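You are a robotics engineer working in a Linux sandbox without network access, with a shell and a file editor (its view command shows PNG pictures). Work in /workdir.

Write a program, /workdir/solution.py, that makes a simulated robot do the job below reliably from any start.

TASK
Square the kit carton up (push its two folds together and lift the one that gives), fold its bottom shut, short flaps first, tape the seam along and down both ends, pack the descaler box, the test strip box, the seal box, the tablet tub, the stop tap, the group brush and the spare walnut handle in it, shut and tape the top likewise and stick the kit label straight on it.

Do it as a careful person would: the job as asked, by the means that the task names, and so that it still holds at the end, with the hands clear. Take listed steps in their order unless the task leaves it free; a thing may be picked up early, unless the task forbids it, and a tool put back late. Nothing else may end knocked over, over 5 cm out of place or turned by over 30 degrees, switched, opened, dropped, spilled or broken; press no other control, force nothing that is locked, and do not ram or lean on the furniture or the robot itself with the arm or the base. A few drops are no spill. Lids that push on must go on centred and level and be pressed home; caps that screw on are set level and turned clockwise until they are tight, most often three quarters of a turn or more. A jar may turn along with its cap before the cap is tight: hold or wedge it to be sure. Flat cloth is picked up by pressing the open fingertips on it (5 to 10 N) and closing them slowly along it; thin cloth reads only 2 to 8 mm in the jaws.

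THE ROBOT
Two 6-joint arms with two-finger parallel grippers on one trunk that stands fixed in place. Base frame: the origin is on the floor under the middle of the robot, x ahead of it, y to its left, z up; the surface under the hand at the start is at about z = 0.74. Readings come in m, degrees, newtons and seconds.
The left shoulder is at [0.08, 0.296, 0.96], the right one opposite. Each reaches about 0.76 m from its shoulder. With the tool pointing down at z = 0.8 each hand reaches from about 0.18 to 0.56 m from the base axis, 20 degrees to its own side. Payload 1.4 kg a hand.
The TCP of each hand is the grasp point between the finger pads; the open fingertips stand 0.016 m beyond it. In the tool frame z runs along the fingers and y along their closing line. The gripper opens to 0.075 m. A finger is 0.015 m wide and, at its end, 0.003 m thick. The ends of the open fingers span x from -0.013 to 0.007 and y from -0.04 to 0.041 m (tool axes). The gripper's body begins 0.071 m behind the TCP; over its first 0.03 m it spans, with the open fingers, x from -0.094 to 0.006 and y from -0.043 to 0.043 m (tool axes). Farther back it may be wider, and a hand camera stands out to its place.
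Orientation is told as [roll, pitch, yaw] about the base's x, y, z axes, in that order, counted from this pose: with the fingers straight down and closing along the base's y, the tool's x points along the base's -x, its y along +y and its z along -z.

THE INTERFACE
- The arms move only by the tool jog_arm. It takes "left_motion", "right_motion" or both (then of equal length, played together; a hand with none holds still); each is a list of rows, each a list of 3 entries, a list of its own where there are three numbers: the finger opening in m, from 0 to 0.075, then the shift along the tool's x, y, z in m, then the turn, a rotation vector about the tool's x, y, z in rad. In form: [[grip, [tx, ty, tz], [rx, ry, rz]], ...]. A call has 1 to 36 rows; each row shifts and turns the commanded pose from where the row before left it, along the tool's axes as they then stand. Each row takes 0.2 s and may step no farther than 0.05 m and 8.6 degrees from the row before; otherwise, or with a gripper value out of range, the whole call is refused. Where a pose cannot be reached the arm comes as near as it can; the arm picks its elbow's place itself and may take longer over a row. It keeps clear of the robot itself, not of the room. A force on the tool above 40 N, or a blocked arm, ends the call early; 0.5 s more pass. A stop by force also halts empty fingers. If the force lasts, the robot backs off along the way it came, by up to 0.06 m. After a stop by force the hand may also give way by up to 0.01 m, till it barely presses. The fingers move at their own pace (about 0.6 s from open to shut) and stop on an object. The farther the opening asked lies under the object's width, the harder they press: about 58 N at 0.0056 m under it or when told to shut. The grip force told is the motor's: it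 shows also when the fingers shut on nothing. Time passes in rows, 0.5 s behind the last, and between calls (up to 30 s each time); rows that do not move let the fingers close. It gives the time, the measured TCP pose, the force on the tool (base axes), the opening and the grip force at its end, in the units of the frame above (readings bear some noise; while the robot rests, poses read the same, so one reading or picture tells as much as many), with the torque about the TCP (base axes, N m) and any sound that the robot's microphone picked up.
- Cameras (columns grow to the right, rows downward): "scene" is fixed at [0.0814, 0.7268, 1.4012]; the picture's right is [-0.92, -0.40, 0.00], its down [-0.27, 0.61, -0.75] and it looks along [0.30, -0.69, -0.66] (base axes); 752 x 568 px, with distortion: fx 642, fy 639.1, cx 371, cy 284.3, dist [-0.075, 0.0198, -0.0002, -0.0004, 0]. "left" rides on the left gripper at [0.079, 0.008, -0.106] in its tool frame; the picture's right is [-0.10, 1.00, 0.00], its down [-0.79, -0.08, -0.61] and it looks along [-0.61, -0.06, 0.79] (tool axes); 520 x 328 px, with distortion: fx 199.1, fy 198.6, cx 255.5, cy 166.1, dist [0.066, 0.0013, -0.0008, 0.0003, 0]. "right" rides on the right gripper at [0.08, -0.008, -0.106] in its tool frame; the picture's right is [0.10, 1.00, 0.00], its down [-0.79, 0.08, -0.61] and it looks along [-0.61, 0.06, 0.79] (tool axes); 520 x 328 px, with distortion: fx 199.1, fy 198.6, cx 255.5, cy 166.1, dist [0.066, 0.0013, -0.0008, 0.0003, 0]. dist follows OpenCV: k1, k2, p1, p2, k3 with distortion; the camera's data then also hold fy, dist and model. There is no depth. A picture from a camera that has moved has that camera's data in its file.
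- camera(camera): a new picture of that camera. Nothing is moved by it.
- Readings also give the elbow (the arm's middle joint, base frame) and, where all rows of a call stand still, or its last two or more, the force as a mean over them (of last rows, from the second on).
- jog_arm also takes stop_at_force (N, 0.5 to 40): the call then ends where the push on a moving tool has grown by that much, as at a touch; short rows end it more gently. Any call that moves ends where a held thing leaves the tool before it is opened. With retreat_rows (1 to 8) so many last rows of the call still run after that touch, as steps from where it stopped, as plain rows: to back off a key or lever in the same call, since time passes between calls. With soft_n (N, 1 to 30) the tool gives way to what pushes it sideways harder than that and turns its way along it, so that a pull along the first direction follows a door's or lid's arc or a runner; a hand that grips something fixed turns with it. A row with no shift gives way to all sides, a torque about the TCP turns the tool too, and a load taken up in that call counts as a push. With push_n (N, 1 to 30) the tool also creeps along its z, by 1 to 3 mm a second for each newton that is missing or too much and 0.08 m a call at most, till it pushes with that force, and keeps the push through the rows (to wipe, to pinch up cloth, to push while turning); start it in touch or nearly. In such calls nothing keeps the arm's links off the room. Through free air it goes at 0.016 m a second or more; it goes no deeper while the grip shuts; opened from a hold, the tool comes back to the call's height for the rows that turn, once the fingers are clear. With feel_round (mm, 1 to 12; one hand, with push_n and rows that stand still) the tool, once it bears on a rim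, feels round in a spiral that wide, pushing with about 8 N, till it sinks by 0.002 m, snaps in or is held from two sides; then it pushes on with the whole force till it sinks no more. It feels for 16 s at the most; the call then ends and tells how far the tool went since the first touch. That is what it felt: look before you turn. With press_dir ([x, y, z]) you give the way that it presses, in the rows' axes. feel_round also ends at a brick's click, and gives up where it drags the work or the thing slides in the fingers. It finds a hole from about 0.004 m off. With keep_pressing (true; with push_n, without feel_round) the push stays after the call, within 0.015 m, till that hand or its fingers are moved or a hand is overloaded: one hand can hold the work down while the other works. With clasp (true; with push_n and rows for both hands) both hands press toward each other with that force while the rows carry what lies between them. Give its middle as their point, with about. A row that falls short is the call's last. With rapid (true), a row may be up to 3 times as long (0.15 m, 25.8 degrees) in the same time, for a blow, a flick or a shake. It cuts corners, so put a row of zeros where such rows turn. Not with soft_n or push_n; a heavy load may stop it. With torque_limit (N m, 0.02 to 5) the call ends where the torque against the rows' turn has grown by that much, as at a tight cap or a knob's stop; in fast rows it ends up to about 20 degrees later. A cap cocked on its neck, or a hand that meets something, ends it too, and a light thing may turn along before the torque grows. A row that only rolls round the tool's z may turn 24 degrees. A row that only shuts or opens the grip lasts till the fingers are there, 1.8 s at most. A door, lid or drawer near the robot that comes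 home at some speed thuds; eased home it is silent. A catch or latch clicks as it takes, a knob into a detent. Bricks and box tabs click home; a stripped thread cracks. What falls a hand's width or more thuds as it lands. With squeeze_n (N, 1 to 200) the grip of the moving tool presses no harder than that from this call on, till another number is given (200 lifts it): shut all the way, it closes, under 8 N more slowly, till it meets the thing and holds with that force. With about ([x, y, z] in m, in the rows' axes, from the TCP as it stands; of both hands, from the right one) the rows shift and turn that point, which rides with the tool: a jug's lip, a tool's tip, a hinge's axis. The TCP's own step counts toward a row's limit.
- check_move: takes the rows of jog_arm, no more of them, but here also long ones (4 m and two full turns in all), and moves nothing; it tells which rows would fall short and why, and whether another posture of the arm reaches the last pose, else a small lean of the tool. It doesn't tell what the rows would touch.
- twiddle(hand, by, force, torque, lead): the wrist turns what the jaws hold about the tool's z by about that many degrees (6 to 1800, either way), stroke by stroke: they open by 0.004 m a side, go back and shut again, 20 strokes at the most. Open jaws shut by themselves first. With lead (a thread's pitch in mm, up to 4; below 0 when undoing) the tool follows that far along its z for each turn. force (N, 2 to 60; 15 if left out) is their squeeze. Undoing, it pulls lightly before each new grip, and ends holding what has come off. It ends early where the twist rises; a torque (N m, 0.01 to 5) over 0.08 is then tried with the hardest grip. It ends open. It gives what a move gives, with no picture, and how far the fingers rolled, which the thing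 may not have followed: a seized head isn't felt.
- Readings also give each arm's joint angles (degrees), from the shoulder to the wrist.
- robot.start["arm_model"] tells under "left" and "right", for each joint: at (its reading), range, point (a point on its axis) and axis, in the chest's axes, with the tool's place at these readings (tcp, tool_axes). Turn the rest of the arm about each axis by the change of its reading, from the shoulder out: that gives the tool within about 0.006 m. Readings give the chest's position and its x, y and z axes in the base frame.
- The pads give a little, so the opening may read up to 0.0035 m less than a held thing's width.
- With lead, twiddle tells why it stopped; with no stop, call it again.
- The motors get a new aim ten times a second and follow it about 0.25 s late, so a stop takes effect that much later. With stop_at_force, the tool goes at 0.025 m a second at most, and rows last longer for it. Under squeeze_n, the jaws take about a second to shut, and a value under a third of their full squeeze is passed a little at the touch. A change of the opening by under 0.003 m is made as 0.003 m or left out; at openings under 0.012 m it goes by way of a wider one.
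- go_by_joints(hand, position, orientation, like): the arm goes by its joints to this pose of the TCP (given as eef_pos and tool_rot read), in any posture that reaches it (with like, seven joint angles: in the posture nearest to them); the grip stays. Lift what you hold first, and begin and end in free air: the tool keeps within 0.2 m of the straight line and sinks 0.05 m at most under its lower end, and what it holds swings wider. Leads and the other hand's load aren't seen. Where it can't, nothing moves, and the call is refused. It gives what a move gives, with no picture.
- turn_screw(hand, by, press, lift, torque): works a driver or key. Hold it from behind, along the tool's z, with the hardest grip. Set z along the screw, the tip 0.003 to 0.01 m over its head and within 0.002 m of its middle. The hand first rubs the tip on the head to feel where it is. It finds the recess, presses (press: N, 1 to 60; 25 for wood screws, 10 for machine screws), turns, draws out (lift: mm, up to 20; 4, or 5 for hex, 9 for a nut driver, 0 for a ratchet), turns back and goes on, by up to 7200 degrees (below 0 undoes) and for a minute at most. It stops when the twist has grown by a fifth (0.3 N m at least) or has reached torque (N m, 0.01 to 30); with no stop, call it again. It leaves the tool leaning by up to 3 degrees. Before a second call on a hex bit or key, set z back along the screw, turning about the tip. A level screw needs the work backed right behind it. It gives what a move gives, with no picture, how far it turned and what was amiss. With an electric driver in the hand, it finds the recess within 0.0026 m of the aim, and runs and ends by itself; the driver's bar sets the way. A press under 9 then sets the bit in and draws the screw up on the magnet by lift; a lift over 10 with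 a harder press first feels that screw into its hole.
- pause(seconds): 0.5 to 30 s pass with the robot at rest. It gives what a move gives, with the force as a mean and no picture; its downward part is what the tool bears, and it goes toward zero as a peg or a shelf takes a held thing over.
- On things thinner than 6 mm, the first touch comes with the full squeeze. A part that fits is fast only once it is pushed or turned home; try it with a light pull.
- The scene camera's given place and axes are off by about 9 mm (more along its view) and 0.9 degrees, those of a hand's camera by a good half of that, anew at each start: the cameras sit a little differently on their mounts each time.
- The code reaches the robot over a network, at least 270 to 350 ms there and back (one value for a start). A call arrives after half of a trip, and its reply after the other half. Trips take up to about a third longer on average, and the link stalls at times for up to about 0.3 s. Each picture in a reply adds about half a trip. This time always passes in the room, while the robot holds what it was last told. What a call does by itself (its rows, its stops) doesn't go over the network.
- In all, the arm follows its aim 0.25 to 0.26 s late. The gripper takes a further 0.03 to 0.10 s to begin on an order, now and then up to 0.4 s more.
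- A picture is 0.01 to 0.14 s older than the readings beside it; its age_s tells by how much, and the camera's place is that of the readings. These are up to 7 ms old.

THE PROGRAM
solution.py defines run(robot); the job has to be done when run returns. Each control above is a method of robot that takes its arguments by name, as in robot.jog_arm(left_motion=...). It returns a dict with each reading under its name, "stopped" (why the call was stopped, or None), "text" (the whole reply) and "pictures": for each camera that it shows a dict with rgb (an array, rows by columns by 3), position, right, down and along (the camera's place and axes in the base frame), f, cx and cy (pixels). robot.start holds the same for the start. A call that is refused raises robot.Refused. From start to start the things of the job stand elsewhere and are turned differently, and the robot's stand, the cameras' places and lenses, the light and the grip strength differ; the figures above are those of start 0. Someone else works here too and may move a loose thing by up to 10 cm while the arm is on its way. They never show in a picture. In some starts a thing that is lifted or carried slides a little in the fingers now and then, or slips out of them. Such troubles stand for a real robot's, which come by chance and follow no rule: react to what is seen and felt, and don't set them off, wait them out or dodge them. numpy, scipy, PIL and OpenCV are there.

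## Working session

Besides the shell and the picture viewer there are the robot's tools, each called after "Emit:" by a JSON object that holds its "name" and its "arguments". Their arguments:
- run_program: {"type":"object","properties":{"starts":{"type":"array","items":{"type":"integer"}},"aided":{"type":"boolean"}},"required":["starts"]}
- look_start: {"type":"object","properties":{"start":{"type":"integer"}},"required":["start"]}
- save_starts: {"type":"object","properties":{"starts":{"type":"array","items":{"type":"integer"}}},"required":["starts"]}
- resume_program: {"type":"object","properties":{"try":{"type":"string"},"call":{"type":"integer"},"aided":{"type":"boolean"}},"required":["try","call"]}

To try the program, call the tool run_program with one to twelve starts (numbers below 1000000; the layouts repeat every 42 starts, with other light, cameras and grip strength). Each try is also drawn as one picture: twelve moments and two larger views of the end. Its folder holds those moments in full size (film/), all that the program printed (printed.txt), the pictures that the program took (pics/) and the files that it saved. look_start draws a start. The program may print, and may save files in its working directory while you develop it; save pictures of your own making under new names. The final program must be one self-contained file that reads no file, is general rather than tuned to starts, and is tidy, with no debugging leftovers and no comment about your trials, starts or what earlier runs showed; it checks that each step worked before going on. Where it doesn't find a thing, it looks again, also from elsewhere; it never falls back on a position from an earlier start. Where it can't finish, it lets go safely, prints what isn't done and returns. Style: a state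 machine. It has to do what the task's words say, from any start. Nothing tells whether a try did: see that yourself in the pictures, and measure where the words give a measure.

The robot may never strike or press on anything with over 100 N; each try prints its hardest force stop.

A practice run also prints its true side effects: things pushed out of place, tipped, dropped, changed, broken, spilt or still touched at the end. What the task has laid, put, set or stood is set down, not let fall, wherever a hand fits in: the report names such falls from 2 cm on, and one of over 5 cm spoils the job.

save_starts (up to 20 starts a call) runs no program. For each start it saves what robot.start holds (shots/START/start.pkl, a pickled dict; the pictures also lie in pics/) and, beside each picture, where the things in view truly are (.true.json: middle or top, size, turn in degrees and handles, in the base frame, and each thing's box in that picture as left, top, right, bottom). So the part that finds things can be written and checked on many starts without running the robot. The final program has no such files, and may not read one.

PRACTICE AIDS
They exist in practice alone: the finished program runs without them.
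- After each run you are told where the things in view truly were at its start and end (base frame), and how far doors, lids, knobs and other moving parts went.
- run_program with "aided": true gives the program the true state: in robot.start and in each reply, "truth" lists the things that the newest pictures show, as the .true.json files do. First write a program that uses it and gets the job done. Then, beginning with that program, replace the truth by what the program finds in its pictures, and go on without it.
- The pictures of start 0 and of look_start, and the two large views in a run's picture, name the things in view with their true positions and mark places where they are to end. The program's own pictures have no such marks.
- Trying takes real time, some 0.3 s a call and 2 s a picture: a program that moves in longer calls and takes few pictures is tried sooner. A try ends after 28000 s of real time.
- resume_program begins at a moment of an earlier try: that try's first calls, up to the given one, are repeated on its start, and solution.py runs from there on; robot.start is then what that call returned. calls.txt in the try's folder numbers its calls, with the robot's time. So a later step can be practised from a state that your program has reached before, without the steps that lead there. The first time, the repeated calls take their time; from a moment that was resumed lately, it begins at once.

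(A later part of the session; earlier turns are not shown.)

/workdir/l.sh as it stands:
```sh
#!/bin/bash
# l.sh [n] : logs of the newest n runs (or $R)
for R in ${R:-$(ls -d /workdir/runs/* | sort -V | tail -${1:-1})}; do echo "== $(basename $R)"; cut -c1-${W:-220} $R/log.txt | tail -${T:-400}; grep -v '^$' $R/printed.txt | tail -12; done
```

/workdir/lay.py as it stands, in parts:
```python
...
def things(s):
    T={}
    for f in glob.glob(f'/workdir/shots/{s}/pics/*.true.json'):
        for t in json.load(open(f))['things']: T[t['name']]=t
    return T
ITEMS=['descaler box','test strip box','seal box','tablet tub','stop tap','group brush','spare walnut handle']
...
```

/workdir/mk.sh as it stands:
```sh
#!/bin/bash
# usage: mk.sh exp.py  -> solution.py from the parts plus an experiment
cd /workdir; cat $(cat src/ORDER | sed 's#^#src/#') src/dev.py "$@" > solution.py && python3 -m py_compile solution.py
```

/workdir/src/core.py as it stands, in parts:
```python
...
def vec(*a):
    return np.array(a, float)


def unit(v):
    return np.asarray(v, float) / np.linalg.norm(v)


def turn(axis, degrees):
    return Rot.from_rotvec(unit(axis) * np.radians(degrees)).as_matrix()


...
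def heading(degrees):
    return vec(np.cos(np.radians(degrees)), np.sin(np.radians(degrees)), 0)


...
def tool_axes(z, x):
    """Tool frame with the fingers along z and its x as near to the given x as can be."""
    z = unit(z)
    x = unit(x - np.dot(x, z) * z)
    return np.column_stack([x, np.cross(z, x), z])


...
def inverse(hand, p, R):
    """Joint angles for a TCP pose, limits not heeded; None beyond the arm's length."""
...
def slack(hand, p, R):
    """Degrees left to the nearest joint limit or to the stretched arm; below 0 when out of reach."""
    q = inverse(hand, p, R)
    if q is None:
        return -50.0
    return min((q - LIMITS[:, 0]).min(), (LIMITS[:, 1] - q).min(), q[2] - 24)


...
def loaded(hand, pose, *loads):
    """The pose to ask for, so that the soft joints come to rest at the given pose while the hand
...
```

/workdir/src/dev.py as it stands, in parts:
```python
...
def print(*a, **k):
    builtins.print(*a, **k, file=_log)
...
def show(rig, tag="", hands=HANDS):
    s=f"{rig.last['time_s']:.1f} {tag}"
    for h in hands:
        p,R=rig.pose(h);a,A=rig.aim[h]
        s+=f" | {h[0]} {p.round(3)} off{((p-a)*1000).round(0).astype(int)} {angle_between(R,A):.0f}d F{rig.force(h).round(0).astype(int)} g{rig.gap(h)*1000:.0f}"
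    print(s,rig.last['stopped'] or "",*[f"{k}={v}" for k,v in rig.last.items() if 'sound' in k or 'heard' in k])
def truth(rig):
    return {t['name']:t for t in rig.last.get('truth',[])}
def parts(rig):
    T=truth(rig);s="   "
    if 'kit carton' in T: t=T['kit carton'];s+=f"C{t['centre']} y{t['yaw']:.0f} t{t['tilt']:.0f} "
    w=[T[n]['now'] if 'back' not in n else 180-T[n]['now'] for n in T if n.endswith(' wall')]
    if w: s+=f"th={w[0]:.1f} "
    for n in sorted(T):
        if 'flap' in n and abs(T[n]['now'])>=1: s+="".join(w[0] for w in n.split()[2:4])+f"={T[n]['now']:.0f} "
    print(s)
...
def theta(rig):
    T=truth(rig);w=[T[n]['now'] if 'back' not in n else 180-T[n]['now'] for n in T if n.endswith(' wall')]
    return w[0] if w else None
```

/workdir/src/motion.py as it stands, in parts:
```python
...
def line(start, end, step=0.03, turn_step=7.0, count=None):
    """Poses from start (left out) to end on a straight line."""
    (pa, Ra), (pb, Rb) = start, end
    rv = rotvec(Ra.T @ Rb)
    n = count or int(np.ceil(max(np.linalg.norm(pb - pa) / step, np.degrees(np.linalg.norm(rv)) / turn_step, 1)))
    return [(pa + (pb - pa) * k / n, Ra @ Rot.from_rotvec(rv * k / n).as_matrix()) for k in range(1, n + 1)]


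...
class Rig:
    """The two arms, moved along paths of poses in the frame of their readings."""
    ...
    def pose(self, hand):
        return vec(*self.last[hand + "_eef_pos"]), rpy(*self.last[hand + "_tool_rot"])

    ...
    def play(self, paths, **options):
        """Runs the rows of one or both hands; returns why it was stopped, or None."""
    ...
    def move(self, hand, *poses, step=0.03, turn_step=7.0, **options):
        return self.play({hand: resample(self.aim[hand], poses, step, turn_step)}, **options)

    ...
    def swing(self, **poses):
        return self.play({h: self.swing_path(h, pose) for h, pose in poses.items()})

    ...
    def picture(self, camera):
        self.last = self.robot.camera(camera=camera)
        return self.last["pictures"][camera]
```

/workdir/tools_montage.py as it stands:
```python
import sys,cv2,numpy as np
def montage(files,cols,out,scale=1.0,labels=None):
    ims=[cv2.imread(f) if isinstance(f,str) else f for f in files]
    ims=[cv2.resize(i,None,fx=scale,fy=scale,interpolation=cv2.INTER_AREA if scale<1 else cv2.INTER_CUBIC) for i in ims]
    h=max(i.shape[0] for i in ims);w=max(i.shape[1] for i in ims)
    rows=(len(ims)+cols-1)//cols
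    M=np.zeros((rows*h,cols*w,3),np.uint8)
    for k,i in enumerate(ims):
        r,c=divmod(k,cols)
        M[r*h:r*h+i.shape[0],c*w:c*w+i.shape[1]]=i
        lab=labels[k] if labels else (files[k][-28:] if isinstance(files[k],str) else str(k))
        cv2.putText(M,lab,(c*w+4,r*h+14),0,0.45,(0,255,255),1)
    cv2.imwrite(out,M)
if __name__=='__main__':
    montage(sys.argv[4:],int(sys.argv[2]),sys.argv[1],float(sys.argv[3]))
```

Emit:
{"name": "run_program", "arguments": {"starts": [14], "aided": true}}

```text
start 14: the program ran to its end; ended at 145 s after 58 calls; force stops 0; side effects: none; picture: runs/017_start14/film.png
truly, at the start (base frame, m): kit carton middle [0.415, -0.025, 0.742], turned -90.0 degrees; descaler box middle [0.626, 0.173, 0.757], turned 66.0 degrees; kit carton inside top [0.37, -0.025, 0.828], turned -90.0 degrees; test strip box middle [0.344, 0.323, 0.751], turned -66.0 degrees; seal box middle [0.538, 0.19, 0.753], turned -97.0 degrees; tablet tub middle [0.43, 0.33, 0.759], turned 130.0 degrees; stop tap middle [0.59, 0.268, 0.758], turned 49.0 degrees; group brush middle [0.644, 0.07, 0.755], turned -170.0 degrees; spare walnut handle middle [0.637, -0.099, 0.754], turned 162.0 degrees; kit label middle [0.645, -0.25, 0.815], turned -90.0 degrees; kit carton back bottom flap middle [0.321, -0.195, 0.752], turned to 0.0 degrees (shut 90.0, open 0.0); kit carton front bottom flap middle [0.321, -0.025, 0.742], turned to 0.0 degrees (shut 90.0, open 0.0); kit carton left bottom flap middle [0.325, 0.01, 0.749], turned to 0.0 degrees (shut 90.0, open 0.0); kit carton right bottom flap middle [0.325, -0.23, 0.745], turned to -0.0 degrees (shut 90.0, open 0.0); kit carton back wall middle [0.415, -0.195, 0.752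], turned to 178.0 degrees (shut 90.0, open 0.0); kit carton left wall middle [0.415, 0.01, 0.749], turned to 2.0 degrees (shut 90.0, open 0.0)
truly, at the end (base frame, m): kit carton middle [0.405, -0.026, 0.742], turned -89.0 degrees; descaler box middle [0.626, 0.173, 0.757], turned 66.0 degrees; kit carton inside top [0.361, -0.027, 0.828], turned -89.0 degrees; test strip box middle [0.344, 0.323, 0.751], turned -66.0 degrees; seal box middle [0.538, 0.19, 0.753], turned -97.0 degrees; tablet tub middle [0.43, 0.33, 0.759], turned 130.0 degrees; stop tap middle [0.59, 0.268, 0.758], turned 49.0 degrees; group brush middle [0.644, 0.07, 0.755], turned -170.0 degrees; spare walnut handle middle [0.637, -0.099, 0.754], turned 162.0 degrees; kit label middle [0.645, -0.25, 0.815], turned -90.0 degrees; kit carton right wall middle [0.411, -0.231, 0.745], turned to 2.0 degrees (shut 90.0, open 0.0); kit carton left wall middle [0.405, 0.009, 0.749], turned to 2.0 degrees (shut 90.0, open 0.0); kit carton back wall middle [0.41, -0.196, 0.752], turned to 178.0 degrees (shut 90.0, open 0.0); kit carton left top flap middle [0.494, 0.012, 0.749], turned to 0.1 degrees (shut 90.0, open 0.0); kit carton right top flap middle [0.501, -0.228, 0.745], turned to 0.2 degrees (shut 90.0, open 0.0); kit carton right bottom flap middle [0.321, -0.233, 0.745], turned to 0.2 degrees (shut 90.0, open 0.0)
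truly, parts that move: kit carton back bottom flap turns from 90 (shut) to 0 (open) degrees: 0 at the start, 0 to 0 on the way, 0 at the end; kit carton front bottom flap turns from 90 (shut) to 0 (open) degrees: 0 at the start, 0 to 0 on the way, 0 at the end; kit carton left bottom flap turns from 90 (shut) to 0 (open) degrees: 0 at the start, 0 to 0.1 on the way, 0.1 at the end; kit carton right bottom flap turns from 90 (shut) to 0 (open) degrees: -0 at the start, -0 to 0.2 on the way, 0.2 at the end; kit carton back wall turns from 90 (shut) to 0 (open) degrees: 178 at the start, 171.9 to 178 on the way, 178 at the end; kit carton left wall turns from 90 (shut) to 0 (open) degrees: 2 at the start, 2 to 8.1 on the way, 2 at the end; kit carton right wall turns from 90 (shut) to 0 (open) degrees: 2 at the start, 2 to 8.1 on the way, 2 at the end; kit carton right top flap turns from 90 (shut) to 0 (open) degrees: -0 at the start, -0 to 0.2 on the way, 0.2 at the end
```

```bash
cd /workdir && ./l.sh | sed 's/np.float64//g'
```

```text
== 017_start14
18.1 P=16 | l [0.413 0.102 0.752] off[  7  39 -20] 9d F[-2 14  1] g0 | r [ 0.419 -0.302  0.775] off[  3 -65  -1] 14d F[  2 -14   2] g0 
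   C[0.407, -0.019, 0.742] y-88 t0 th=8.1 
20.2 20 | l [0.413 0.106 0.751] off[ 2 11  0] 2d F[2 4 2] g0 | r [ 0.417 -0.302  0.802] off[  0 -24  -2] 5d F[ 1 -5 -1] g0 
   C[0.407, -0.018, 0.75] y-88 t4 th=7.7 
23.6 top 45 | l [0.413 0.108 0.751] off[1 3 4] 1d F[-1  5  4] g0 | r [ 0.417 -0.285  0.87 ] off[  2 -30   2] 6d F[ 2 -5  0] g0 
   C[0.407, -0.014, 0.771] y-88 t14 th=6.2 
    cmd 35 th 5.8 tilt 11
    cmd 25 th 2.0 tilt 0
    cmd 15 th 2.0 tilt 0
34.9 top 60 | l [0.413 0.104 0.751] off[ 1 -1  4] 1d F[ 0 -1  2] g0 | r [ 0.412 -0.223  0.891] off[-1 -2 -3] 1d F[-4 -2  0] g0 
   C[0.405, -0.022, 0.742] y-88 t0 th=2.0 
    cmd 50 th 2.0 tilt 0
    cmd 40 th 2.0 tilt 0
    cmd 30 th 2.0 tilt 0
    cmd 20 th 2.0 tilt 0
49.3 top 75 | l [0.413 0.104 0.751] off[ 1 -1  4] 0d F[ 0 -1  1] g0 | r [ 0.411 -0.182  0.909] off[-1 -1 -2] 1d F[4 1 1] g0 
   C[0.405, -0.023, 0.742] y-88 t0 th=2.0 
    cmd 65 th 2.0 tilt 0
    cmd 55 th 2.0 tilt 0
    cmd 45 th 2.0 tilt 0
    cmd 35 th 2.0 tilt 0
    cmd 25 th 2.0 tilt 0
    cmd 15 th 2.0 tilt 0
69.5 top 90 | l [0.413 0.105 0.749] off[ 1 -2  2] 1d F[1 0 0] g0 | r [ 0.408 -0.139  0.915] off[-2  0 -2] 1d F[-3 -2 -1] g0 
   C[0.406, -0.024, 0.742] y-89 t0 th=2.0 
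    cmd 80 th 2.0 tilt 0
    cmd 70 th 2.0 tilt 0
    cmd 60 th 2.0 tilt 0
    cmd 50 th 2.0 tilt 0
    cmd 40 th 2.0 tilt 0
    cmd 30 th 2.0 tilt 0
    cmd 20 th 2.0 tilt 0
92.8 top 105 | l [0.412 0.106 0.747] off[ 0 -2  2] 0d F[-3  0  3] g0 | r [ 0.41  -0.095  0.912] off[0 0 1] 1d F[-2  0  0] g0 
   C[0.406, -0.025, 0.742] y-89 t0 th=2.0 
    cmd 95 th 2.0 tilt 0
    cmd 85 th 2.0 tilt 0
    cmd 75 th 2.0 tilt 0
    cmd 65 th 2.0 tilt 0
    cmd 55 th 2.0 tilt 0
    cmd 45 th 2.0 tilt 0
    cmd 35 th 2.0 tilt 0
    cmd 25 th 2.0 tilt 0
    cmd 15 th 2.0 tilt 0
122.8 top 120 | l [0.412 0.106 0.747] off[-1 -3  3] 0d F[ 0 -1  0] g0 | r [ 0.409 -0.055  0.894] off[0 0 2] 0d F[ 0 -2  1] g0 
   C[0.405, -0.026, 0.742] y-89 t0 th=2.0 
    cmd 110 th 2.0 tilt 0
    cmd 100 th 2.0 tilt 0
    cmd 90 th 2.0 tilt 0
    cmd 80 th 2.0 tilt 0
    cmd 70 th 2.0 tilt 0
    cmd 60 th 2.0 tilt 0
    cmd 50 th 2.0 tilt 0
    cmd 40 th 2.0 tilt 0
    cmd 30 th 2.0 tilt 0
    cmd 20 th 2.0 tilt 0
```

```bash
cd /workdir && cat > exp/e13.py <<'EOF'
def run(robot):
    rig=Rig(robot)
    u=-Y;w=X
    def tool(tip,tilt,pitch=0):
        z=turn(u,pitch)@(-np.cos(np.radians(tilt))*Z+np.sin(np.radians(tilt))*u)
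        R=tool_axes(z,-w);return tip-0.016*z,R
    def pin(tip):
        z=unit(-Z+np.tan(np.radians(24))*w+np.tan(np.radians(20))*u)
        return tip-0.016*z,tool_axes(z,-u)
    rig.grip={'left':0.0,'right':0.0}
    def go(A,B,n=5): rig.play({'left':line(rig.aim['left'],A,count=n),'right':line(rig.aim['right'],B,count=n)})
    c=vec(*truth(rig)['kit carton']['centre']);c[2]=0.74
    lf=c-0.12*u;rf=c+0.29*u
    E=lf+0.09*u-0.137*w
    R0=rf+0.02*u-0.04*w
    rig.swing(left=pin(E-0.012*w+0.06*Z),right=tool(R0+0.07*Z,-12))
    P0=E-0.012*w
    go(loaded('left',pin(P0),(P0,-2*Z)),tool(R0,-12),8);show(rig,'table');z0=rig.pose('left')[0][2]
    rig.move('left',pin(P0+0.025*Z))
    dz=z0-pin(P0)[0][2];cmd=P0+(dz+0.006)*Z
    for k in range(4):
        rig.move('left',pin(cmd+k*0.007*w),step=0.004);h=rig.pose('left')[0][2]-z0;show(rig,f'h {h:.4f}',['left']);parts(rig)
        cmd[2]+=0.7*(0.007-h)
    rig.picture('left')
    P1=cmd+0.021*w;P1[2]=0.744+dz
    rig.move('left',loaded('left',pin(P1),(P1,-6*Z)),step=0.004);show(rig,f"pinned {rig.pose('left')[0][2]-z0:.4f}",['left']);parts(rig)
    rig.picture('left')
    c=vec(*truth(rig)['kit carton']['centre']);c[2]=0.74;u2=heading(truth(rig)['kit carton']['yaw']);w2=np.cross(Z,u2)
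    hinge=c+0.12*u2+0.004*Z-0.06*w2
    arc=lambda th:hinge+0.17*(np.cos(np.radians(th))*u2+np.sin(np.radians(th))*Z)
    def B(th,P):
        tip=arc(th)+0.003*u-0.010*Z
        return loaded('right',tool(tip,-12,np.interp(th,[20,90],[0,15])),(tip,P*unit(E-tip)))
    for top in (15,30,45,60):
        t=theta(rig)
        p,R=B(t,0)
        rig.move('right',(p+0.02*u,R));rig.move('right',B(t,4),step=0.008)
        rig.move('right',*[B(th,4) for th in np.arange(t,top+.1,2.)]);show(rig,f'top {top}');parts(rig)
        for th in np.arange(top-8,0,-8):
            rig.move('right',B(th,2),step=0.008);print('    cmd',th,'th',theta(rig),'tilt',truth(rig)['kit carton']['tilt'])
            if theta(rig)>th+8: break
        p,R=rig.aim['right'];rig.move('right',(p+0.03*u,R));parts(rig)
    rig.picture('scene')
EOF
./mk.sh exp/e13.py
```

```text
(no output)
```

Emit:
{"name": "run_program", "arguments": {"starts": [14], "aided": true}}

```text
start 14: the program crashed; ended at 16 s after 10 calls; force stops 0; side effects: wk carton front bottom is still touched; picture: runs/018_start14/film.png
truly, at the start (base frame, m): kit carton middle [0.415, -0.025, 0.742], turned -90.0 degrees; descaler box middle [0.626, 0.173, 0.757], turned 66.0 degrees; kit carton inside top [0.37, -0.025, 0.828], turned -90.0 degrees; test strip box middle [0.344, 0.323, 0.751], turned -66.0 degrees; seal box middle [0.538, 0.19, 0.753], turned -97.0 degrees; tablet tub middle [0.43, 0.33, 0.759], turned 130.0 degrees; stop tap middle [0.59, 0.268, 0.758], turned 49.0 degrees; group brush middle [0.644, 0.07, 0.755], turned -170.0 degrees; spare walnut handle middle [0.637, -0.099, 0.754], turned 162.0 degrees; kit label middle [0.645, -0.25, 0.815], turned -90.0 degrees; kit carton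 back bottom flap middle [0.321, -0.195, 0.752], turned to 0.0 degrees (shut 90.0, open 0.0); kit carton front bottom flap middle [0.321, -0.025, 0.742], turned to 0.0 degrees (shut 90.0, open 0.0); kit carton left bottom flap middle [0.325, 0.01, 0.749], turned to 0.0 degrees (shut 90.0, open 0.0); kit carton right bottom flap middle [0.325, -0.23, 0.745], turned to -0.0 degrees (shut 90.0, open 0.0); kit carton back wall middle [0.415, -0.195, 0.752], turned to 178.0 degrees (shut 90.0, open 0.0); kit carton left wall middle [0.415, 0.01, 0.749], turned to 2.0 degrees (shut 90.0, open 0.0)
truly, at the end (base frame, m): descaler box middle [0.626, 0.173, 0.757], turned 66.0 degrees; kit carton inside top [0.375, -0.025, 0.829], turned -91.0 degrees; test strip box middle [0.344, 0.323, 0.751], turned -66.0 degrees; seal box middle [0.538, 0.19, 0.753], turned -97.0 degrees; tablet tub middle [0.43, 0.33, 0.759], turned 130.0 degrees; stop tap middle [0.59, 0.268, 0.758], turned 49.0 degrees; group brush middle [0.644, 0.07, 0.755], turned -170.0 degrees; spare walnut handle middle [0.637, -0.099, 0.754], turned 162.0 degrees; kit label middle [0.645, -0.25, 0.815], turned -90.0 degrees; kit carton left bottom flap middle [0.33, 0.011, 0.748], turned to 0.2 degrees (shut 90.0, open 0.0); kit carton front bottom flap middle [0.325, -0.024, 0.742], turned to -0.0 degrees (shut 90.0, open 0.0); kit carton right wall middle [0.414, -0.231, 0.745], turned to 2.0 degrees (shut 90.0, open 0.0); kit carton right bottom flap middle [0.324, -0.229, 0.745], turned to -0.0 degrees (shut 90.0, open 0.0); blue tape gun middle [0.443, -0.446, 0.769], turned 2.0 degrees; kit carton left wall middle [0.42, 0.009, 0.749], turned to 2.0 degrees (shut 90.0, open 0.0); kit carton back wall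 middle [0.415, -0.196, 0.752], turned to 178.0 degrees (shut 90.0, open 0.0)
truly, parts that move: kit carton back bottom flap turns from 90 (shut) to 0 (open) degrees: 0 at the start, 0 to 0 on the way, 0 at the end; kit carton front bottom flap turns from 90 (shut) to 0 (open) degrees: 0 at the start, 0 to 0 on the way, -0 at the end; kit carton left bottom flap turns from 90 (shut) to 0 (open) degrees: 0 at the start, 0 to 0.2 on the way, 0.2 at the end; kit carton right bottom flap turns from 90 (shut) to 0 (open) degrees: -0 at the start, -0 to -0 on the way, -0 at the end; kit carton back wall turns from 90 (shut) to 0 (open) degrees: 178 at the start, 178 to 178 on the way, 178 at the end; kit carton left wall turns from 90 (shut) to 0 (open) degrees: 2 at the start, 2 to 2 on the way, 2 at the end; kit carton right wall turns from 90 (shut) to 0 (open) degrees: 2 at the start, 2 to 2 on the way, 2 at the end
Traceback (most recent call last):
  File "solution.py", line 307, in run
    c=vec(*truth(rig)['kit carton']['centre']);c[2]=0.74;u2=heading(truth(rig)['kit carton']['yaw']);w2=np.cross(Z,u2)
           ~~~~~~~~~~^^^^^^^^^^^^^^
KeyError: 'kit carton'
```

```bash
cd /workdir && ./l.sh | sed 's/np.float64//g'; cat > /tmp/m.py <<'EOF'
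import cv2,sys,glob
sys.path.insert(0,'/workdir')
from tools_montage import montage
R=sorted(glob.glob('runs/*'))[-1]
fs=sorted(f for f in glob.glob(R+'/pics/*left.png') if '000_' not in f)
ims=[cv2.rotate(cv2.imread(f),cv2.ROTATE_180)[110:,110:410] for f in fs]
montage(ims,2,'tmp/a.png',2,[f[5:] for f in fs])
EOF
python3 /tmp/m.py
```

```text
== 018_start14
5.9 table | l [0.256 0.014 0.764] off[ 1 -1 16] 1d F[-6  4 17] g0 | r [ 0.376 -0.339  0.758] off[ 1 -1  2] 0d F[1 0 2] g0 
8.7 h 0.0083 | l [0.261 0.01  0.772] off[1 0 2] 0d F[-1  0  1] g0 
   C[0.415, -0.025, 0.742] y-90 t0 th=2.0 
10.0 h 0.0054 | l [0.266 0.012 0.769] off[-1  2  0] 0d F[-1  1 -1] g0 
   C[0.415, -0.025, 0.742] y-90 t0 th=2.0 
11.3 h 0.0067 | l [0.273 0.011 0.771] off[-1  1  0] 0d F[0 1 0] g0 
   C[0.415, -0.025, 0.742] y-90 t0 th=2.0 
12.6 h 0.0065 | l [0.279 0.012 0.77 ] off[-2  2  0] 0d F[-3  3  2] g0 
   C[0.419, -0.026, 0.742] y-91 t0 th=2.0 
15.7 pinned 0.0026 | l [0.276 0.012 0.767] off[ 11 -16  16] 5d F[0 1 7] g0 
   th=2.0 
Traceback (most recent call last):
  File "solution.py", line 307, in run
    c=vec(*truth(rig)['kit carton']['centre']);c[2]=0.74;u2=heading(truth(rig)['kit carton']['yaw']);w2=np.cross(Z,u2)
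           ~~~~~~~~~~^^^^^^^^^^^^^^
KeyError: 'kit carton'
```

View /workdir/tmp/a.png

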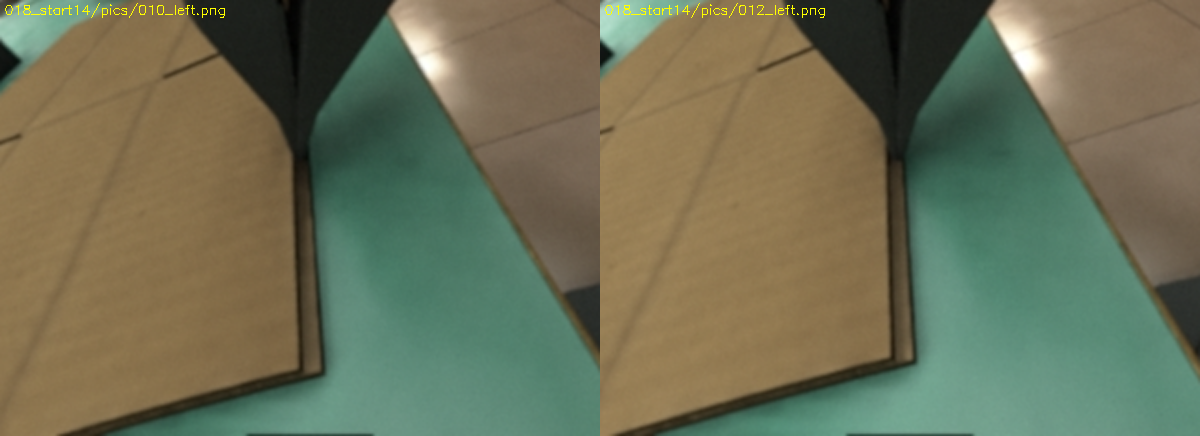

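```bash
cd /workdir && python3 - <<'EOF'
s=open('exp/e13.py').read()
s=s.replace("    c=vec(*truth(rig)['kit carton']['centre']);c[2]=0.74;u2","    rig.picture('scene')\n    c=vec(*truth(rig)['kit carton']['centre']);c[2]=0.74;u2")
open('exp/e13.py','w').write(s)
EOF
./mk.sh exp/e13.py
```

```text
(no output)
```

Emit:
{"name": "run_program", "arguments": {"starts": [14], "aided": true}}

```text
start 14: the program crashed; ended at 17 s after 11 calls; force stops 0; side effects: wk carton front bottom is still touched; picture: runs/019_start14/film.png
truly, at the start (base frame, m): kit carton middle [0.415, -0.025, 0.742], turned -90.0 degrees; descaler box middle [0.626, 0.173, 0.757], turned 66.0 degrees; kit carton inside top [0.37, -0.025, 0.828], turned -90.0 degrees; test strip box middle [0.344, 0.323, 0.751], turned -66.0 degrees; seal box middle [0.538, 0.19, 0.753], turned -97.0 degrees; tablet tub middle [0.43, 0.33, 0.759], turned 130.0 degrees; stop tap middle [0.59, 0.268, 0.758], turned 49.0 degrees; group brush middle [0.644, 0.07, 0.755], turned -170.0 degrees; spare walnut handle middle [0.637, -0.099, 0.754], turned 162.0 degrees; kit label middle [0.645, -0.25, 0.815], turned -90.0 degrees; kit carton back bottom flap middle [0.321, -0.195, 0.752], turned to 0.0 degrees (shut 90.0, open 0.0); kit carton front bottom flap middle [0.321, -0.025, 0.742], turned to 0.0 degrees (shut 90.0, open 0.0); kit carton left bottom flap middle [0.325, 0.01, 0.749], turned to 0.0 degrees (shut 90.0, open 0.0); kit carton right bottom flap middle [0.325, -0.23, 0.745], turned to -0.0 degrees (shut 90.0, open 0.0); kit carton back wall middle [0.415, -0.195, 0.752], turned to 178.0 degrees (shut 90.0, open 0.0); kit carton left wall middle [0.415, 0.01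, 0.749], turned to 2.0 degrees (shut 90.0, open 0.0)
truly, at the end (base frame, m): descaler box middle [0.626, 0.173, 0.757], turned 66.0 degrees; kit carton inside top [0.375, -0.025, 0.829], turned -92.0 degrees; test strip box middle [0.344, 0.323, 0.751], turned -66.0 degrees; seal box middle [0.538, 0.19, 0.753], turned -97.0 degrees; tablet tub middle [0.43, 0.33, 0.759], turned 130.0 degrees; stop tap middle [0.59, 0.268, 0.758], turned 49.0 degrees; group brush middle [0.644, 0.07, 0.755], turned -170.0 degrees; spare walnut handle middle [0.637, -0.099, 0.754], turned 162.0 degrees; kit label middle [0.645, -0.25, 0.815], turned -90.0 degrees; kit carton left bottom flap middle [0.33, 0.011, 0.749], turned to 0.2 degrees (shut 90.0, open 0.0); kit carton front bottom flap middle [0.325, -0.024, 0.742], turned to -0.0 degrees (shut 90.0, open 0.0); kit carton right wall middle [0.414, -0.231, 0.745], turned to 2.0 degrees (shut 90.0, open 0.0); kit carton right bottom flap middle [0.324, -0.229, 0.745], turned to -0.0 degrees (shut 90.0, open 0.0); blue tape gun middle [0.443, -0.446, 0.769], turned 2.0 degrees; kit carton left wall middle [0.42, 0.009, 0.749], turned to 2.0 degrees (shut 90.0, open 0.0); kit carton back wall middle [0.415, -0.196, 0.752], turned to 178.0 degrees (shut 90.0, open 0.0)
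truly, parts that move: kit carton back bottom flap turns from 90 (shut) to 0 (open) degrees: 0 at the start, 0 to 0 on the way, 0 at the end; kit carton front bottom flap turns from 90 (shut) to 0 (open) degrees: 0 at the start, 0 to 0 on the way, -0 at the end; kit carton left bottom flap turns from 90 (shut) to 0 (open) degrees: 0 at the start, 0 to 0.2 on the way, 0.2 at the end; kit carton right bottom flap turns from 90 (shut) to 0 (open) degrees: -0 at the start, -0 to -0 on the way, -0 at the end; kit carton back wall turns from 90 (shut) to 0 (open) degrees: 178 at the start, 178 to 178 on the way, 178 at the end; kit carton left wall turns from 90 (shut) to 0 (open) degrees: 2 at the start, 2 to 2 on the way, 2 at the end; kit carton right wall turns from 90 (shut) to 0 (open) degrees: 2 at the start, 2 to 2 on the way, 2 at the end
Traceback (most recent call last):
  File "solution.py", line 308, in run
    c=vec(*truth(rig)['kit carton']['centre']);c[2]=0.74;u2=heading(truth(rig)['kit carton']['yaw']);w2=np.cross(Z,u2)
           ~~~~~~~~~~^^^^^^^^^^^^^^
KeyError: 'kit carton'
```

```bash
cd /workdir && T=45 ./l.sh | tail -n +12
```

```text
   th=2.0 
Traceback (most recent call last):
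  File "solution.py", line 308, in run
    c=vec(*truth(rig)['kit carton']['centre']);c[2]=0.74;u2=heading(truth(rig)['kit carton']['yaw']);w2=np.cross(Z,u2)
           ~~~~~~~~~~^^^^^^^^^^^^^^
KeyError: 'kit carton'
```

```bash
cd /workdir && cat >> src/dev.py <<'EOF'
def front(rig):
    T=truth(rig)
    if 'kit carton' in T: t=T['kit carton'];return vec(*t['centre']),t['yaw']
    t=T['kit carton inside'];return vec(*t['top'])+0.045*heading(t['yaw']+90)-0.086*Z,t['yaw']
EOF
cat > src/devtail.py <<'EOF'

_run=run
def run(robot):
    import traceback
    try: _run(robot)
    except Exception: print(traceback.format_exc()[-900:])
EOF
cat > mk.sh <<'EOF'
#!/bin/bash
# usage: mk.sh exp.py  -> solution.py from the parts plus an experiment
cd /workdir; cat $(cat src/ORDER | sed 's#^#src/#') src/dev.py "$@" src/devtail.py > solution.py && python3 -m py_compile solution.py
EOF
python3 - <<'EOF'
s=open('exp/e13.py').read()
s=s.replace("c=vec(*truth(rig)['kit carton']['centre']);c[2]=0.74;u2=heading(truth(rig)['kit carton']['yaw'])","c,yw=front(rig);c[2]=0.74;u2=heading(yw)").replace(",'tilt',truth(rig)['kit carton']['tilt']",",truth(rig).get('kit carton',{}).get('tilt')")
open('exp/e13.py','w').write(s)
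EOF
./mk.sh exp/e13.py
```

```text
(no output)
```

Emit:
{"name": "run_program", "arguments": {"starts": [14], "aided": true}}

```text
start 14: the program ran to its end; ended at 78 s after 44 calls; force stops 0; side effects: wk carton front bottom is still touched; picture: runs/020_start14/film.png
truly, at the start (base frame, m): kit carton middle [0.415, -0.025, 0.742], turned -90.0 degrees; descaler box middle [0.626, 0.173, 0.757], turned 66.0 degrees; kit carton inside top [0.37, -0.025, 0.828], turned -90.0 degrees; test strip box middle [0.344, 0.323, 0.751], turned -66.0 degrees; seal box middle [0.538, 0.19, 0.753], turned -97.0 degrees; tablet tub middle [0.43, 0.33, 0.759], turned 130.0 degrees; stop tap middle [0.59, 0.268, 0.758], turned 49.0 degrees; group brush middle [0.644, 0.07, 0.755], turned -170.0 degrees; spare walnut handle middle [0.637, -0.099, 0.754], turned 162.0 degrees; kit label middle [0.645, -0.25, 0.815], turned -90.0 degrees; kit carton back bottom flap middle [0.321, -0.195, 0.752], turned to 0.0 degrees (shut 90.0, open 0.0); kit carton front bottom flap middle [0.321, -0.025, 0.742], turned to 0.0 degrees (shut 90.0, open 0.0); kit carton left bottom flap middle [0.325, 0.01, 0.749], turned to 0.0 degrees (shut 90.0, open 0.0); kit carton right bottom flap middle [0.325, -0.23, 0.745], turned to -0.0 degrees (shut 90.0, open 0.0); kit carton back wall middle [0.415, -0.195, 0.752], turned to 178.0 degrees (shut 90.0, open 0.0); kit carton left wall middle [0.415, 0.01, 0.749], turned to 2.0 degrees (shut 90.0, open 0.0)
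truly, at the end (base frame, m): descaler box middle [0.626, 0.173, 0.757], turned 66.0 degrees; kit carton inside top [0.377, -0.018, 0.829], turned -90.0 degrees; test strip box middle [0.344, 0.323, 0.751], turned -66.0 degrees; seal box middle [0.538, 0.19, 0.753], turned -97.0 degrees; tablet tub middle [0.43, 0.33, 0.759], turned 130.0 degrees; stop tap middle [0.59, 0.268, 0.758], turned 49.0 degrees; group brush middle [0.644, 0.07, 0.755], turned -170.0 degrees; spare walnut handle middle [0.637, -0.099, 0.754], turned 162.0 degrees; kit label middle [0.645, -0.25, 0.815], turned -90.0 degrees; kit carton left bottom flap middle [0.332, 0.018, 0.756], turned to 0.1 degrees (shut 90.0, open 0.0); kit carton front bottom flap middle [0.328, -0.018, 0.742], turned to -0.0 degrees (shut 90.0, open 0.0); kit carton right bottom flap middle [0.332, -0.223, 0.752], turned to 0.4 degrees (shut 90.0, open 0.0); kit carton right wall middle [0.422, -0.223, 0.752], turned to 6.8 degrees (shut 90.0, open 0.0); kit carton left wall middle [0.422, 0.018, 0.756], turned to 6.8 degrees (shut 90.0, open 0.0); kit carton back bottom flap middle [0.328, -0.187, 0.766], turned to 0.1 degrees (shut 90.0, open 0.0); blue tape gun middle [0.443, -0.446, 0.769], turned 2.0 degrees
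truly, parts that move: kit carton back bottom flap turns from 90 (shut) to 0 (open) degrees: 0 at the start, 0 to 0.1 on the way, 0.1 at the end; kit carton front bottom flap turns from 90 (shut) to 0 (open) degrees: 0 at the start, 0 to 0.3 on the way, -0 at the end; kit carton left bottom flap turns from 90 (shut) to 0 (open) degrees: 0 at the start, 0 to 0.1 on the way, 0.1 at the end; kit carton right bottom flap turns from 90 (shut) to 0 (open) degrees: -0 at the start, -0.1 to 0.5 on the way, 0.4 at the end; kit carton back wall turns from 90 (shut) to 0 (open) degrees: 178 at the start, 124.9 to 178 on the way, 173.2 at the end; kit carton left wall turns from 90 (shut) to 0 (open) degrees: 2 at the start, 2 to 55.1 on the way, 6.8 at the end; kit carton right wall turns from 90 (shut) to 0 (open) degrees: 2 at the start, 2 to 6.8 on the way, 6.8 at the end; kit carton back top flap turns from 90 (shut) to 0 (open) degrees: 0.1 at the start, 0.1 to 0.1 on the way, 0.1 at the end
```

```bash
cd /workdir && ./l.sh | tail -n +12
```

```text
   th=2.0 
22.2 top 15 | l [0.276 0.014 0.766] off[ 11 -14  16] 4d F[0 0 8] g0 | r [ 0.352 -0.315  0.786] off[  8 -16  -6] 4d F[ 4 -5 -2] g0 
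   th=12.1 
    cmd 7 th 7.400000000000006 None
   th=2.0 
32.1 top 30 | l [0.276 0.016 0.766] off[ 12 -13  15] 4d F[1 1 7] g0 | r [ 0.352 -0.297  0.83 ] off[  7 -14  -6] 4d F[-3 -2 -1] g0 
   th=24.4 
    cmd 22 th 2.0 None
    cmd 14 th 2.0 None
    cmd 6 th 2.0 None
   th=2.0 
46.5 top 45 | l [0.277 0.016 0.766] off[ 12 -12  15] 4d F[ 0 -1  6] g0 | r [ 0.351 -0.272  0.862] off[  6 -13  -6] 3d F[-1 -3 -1] g0 
   th=40.3 
    cmd 37 th 35.599999999999994 None
    cmd 29 th 27.900000000000006 None
    cmd 21 th 20.099999999999994 None
    cmd 13 th 13.099999999999994 None
    cmd 5 th 5.300000000000011 None
   th=5.2 
65.0 top 60 | l [0.277 0.016 0.766] off[ 12 -12  16] 4d F[0 0 7] g0 | r [ 0.348 -0.237  0.892] off[  5 -11  -2] 3d F[ 5 -3  1] g0 
   th=55.1 
    cmd 52 th 49.5 None
    cmd 44 th 42.599999999999994 None
    cmd 36 th 34.69999999999999 None
    cmd 28 th 27.30000000000001 None
    cmd 20 th 19.69999999999999 None
    cmd 12 th 14.099999999999994 None
    cmd 4 th 6.800000000000011 None
   th=6.8 
```

```bash
cd /workdir
cat > /tmp/r.py <<'EOF'
exec(open('/workdir/src/core.py').read())
np.set_printoptions(suppress=True,precision=0)
u=-Y;w=X
for x,y in((0.452,0.02),(0.47,0.02),(0.47,-0.03),(0.49,0.02),(0.49,0.08)):
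  for lean in (24,32):
    s=''
    for left in (0,10,20,30):
      for cs in (-1,):
        z=unit(-Z-np.tan(np.radians(lean))*w+np.tan(np.radians(left))*u)
        R=tool_axes(z,cs*u);p=vec(x,y,0.744)-0.016*z
        s+=f' {left}:{slack("left",p,R):.0f}'
        R=tool_axes(z,u)
        s+=f'/{slack("left",p,R):.0f}'
    print(x,y,lean,s,inverse('left',p,tool_axes(z,-u)))
EOF
python3 /tmp/r.py; python3 -c "
from lay import *
T=things(8)
for n in ITEMS+['kit carton','kit label']: print(n,T[n]['centre'],T[n]['yaw'])"
```

```text
0.452 0.02 24  0:-50/-50 10:-50/1 20:-50/6 30:4/7 [ 27.  80.  28.  79.  55. -60.]
0.452 0.02 32  0:-50/-50 10:-50/-50 20:-50/-50 30:-50/6 None
0.47 0.02 24  0:-50/-50 10:-50/-50 20:-50/6 30:-50/8 None
0.47 0.02 32  0:-50/-50 10:-50/-50 20:-50/-50 30:-50/-50 None
0.47 -0.03 24  0:-50/-50 10:-50/-50 20:-50/-50 30:-50/1 None
0.47 -0.03 32  0:-50/-50 10:-50/-50 20:-50/-50 30:-50/-50 None
0.49 0.02 24  0:-50/-50 10:-50/-50 20:-50/-50 30:-50/8 None
0.49 0.02 32  0:-50/-50 10:-50/-50 20:-50/-50 30:-50/-50 None
0.49 0.08 24  0:-50/-50 10:-50/-50 20:-50/-1 30:-50/11 None
0.49 0.08 32  0:-50/-50 10:-50/-50 20:-50/-50 30:-50/-50 None
descaler box [0.42, 0.331, 0.757] 96.0
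test strip box [0.301, 0.371, 0.751] -146.0
seal box [0.517, 0.226, 0.753] 14.0
tablet tub [0.382, 0.206, 0.759] 27.0
stop tap [0.282, 0.157, 0.758] -71.0
group brush [0.527, 0.124, 0.755] 45.0
spare walnut handle [0.519, -0.081, 0.754] 25.0
kit carton [0.315, -0.025, 0.742] -90.0
kit label [0.545, -0.25, 0.815] -90.0
```

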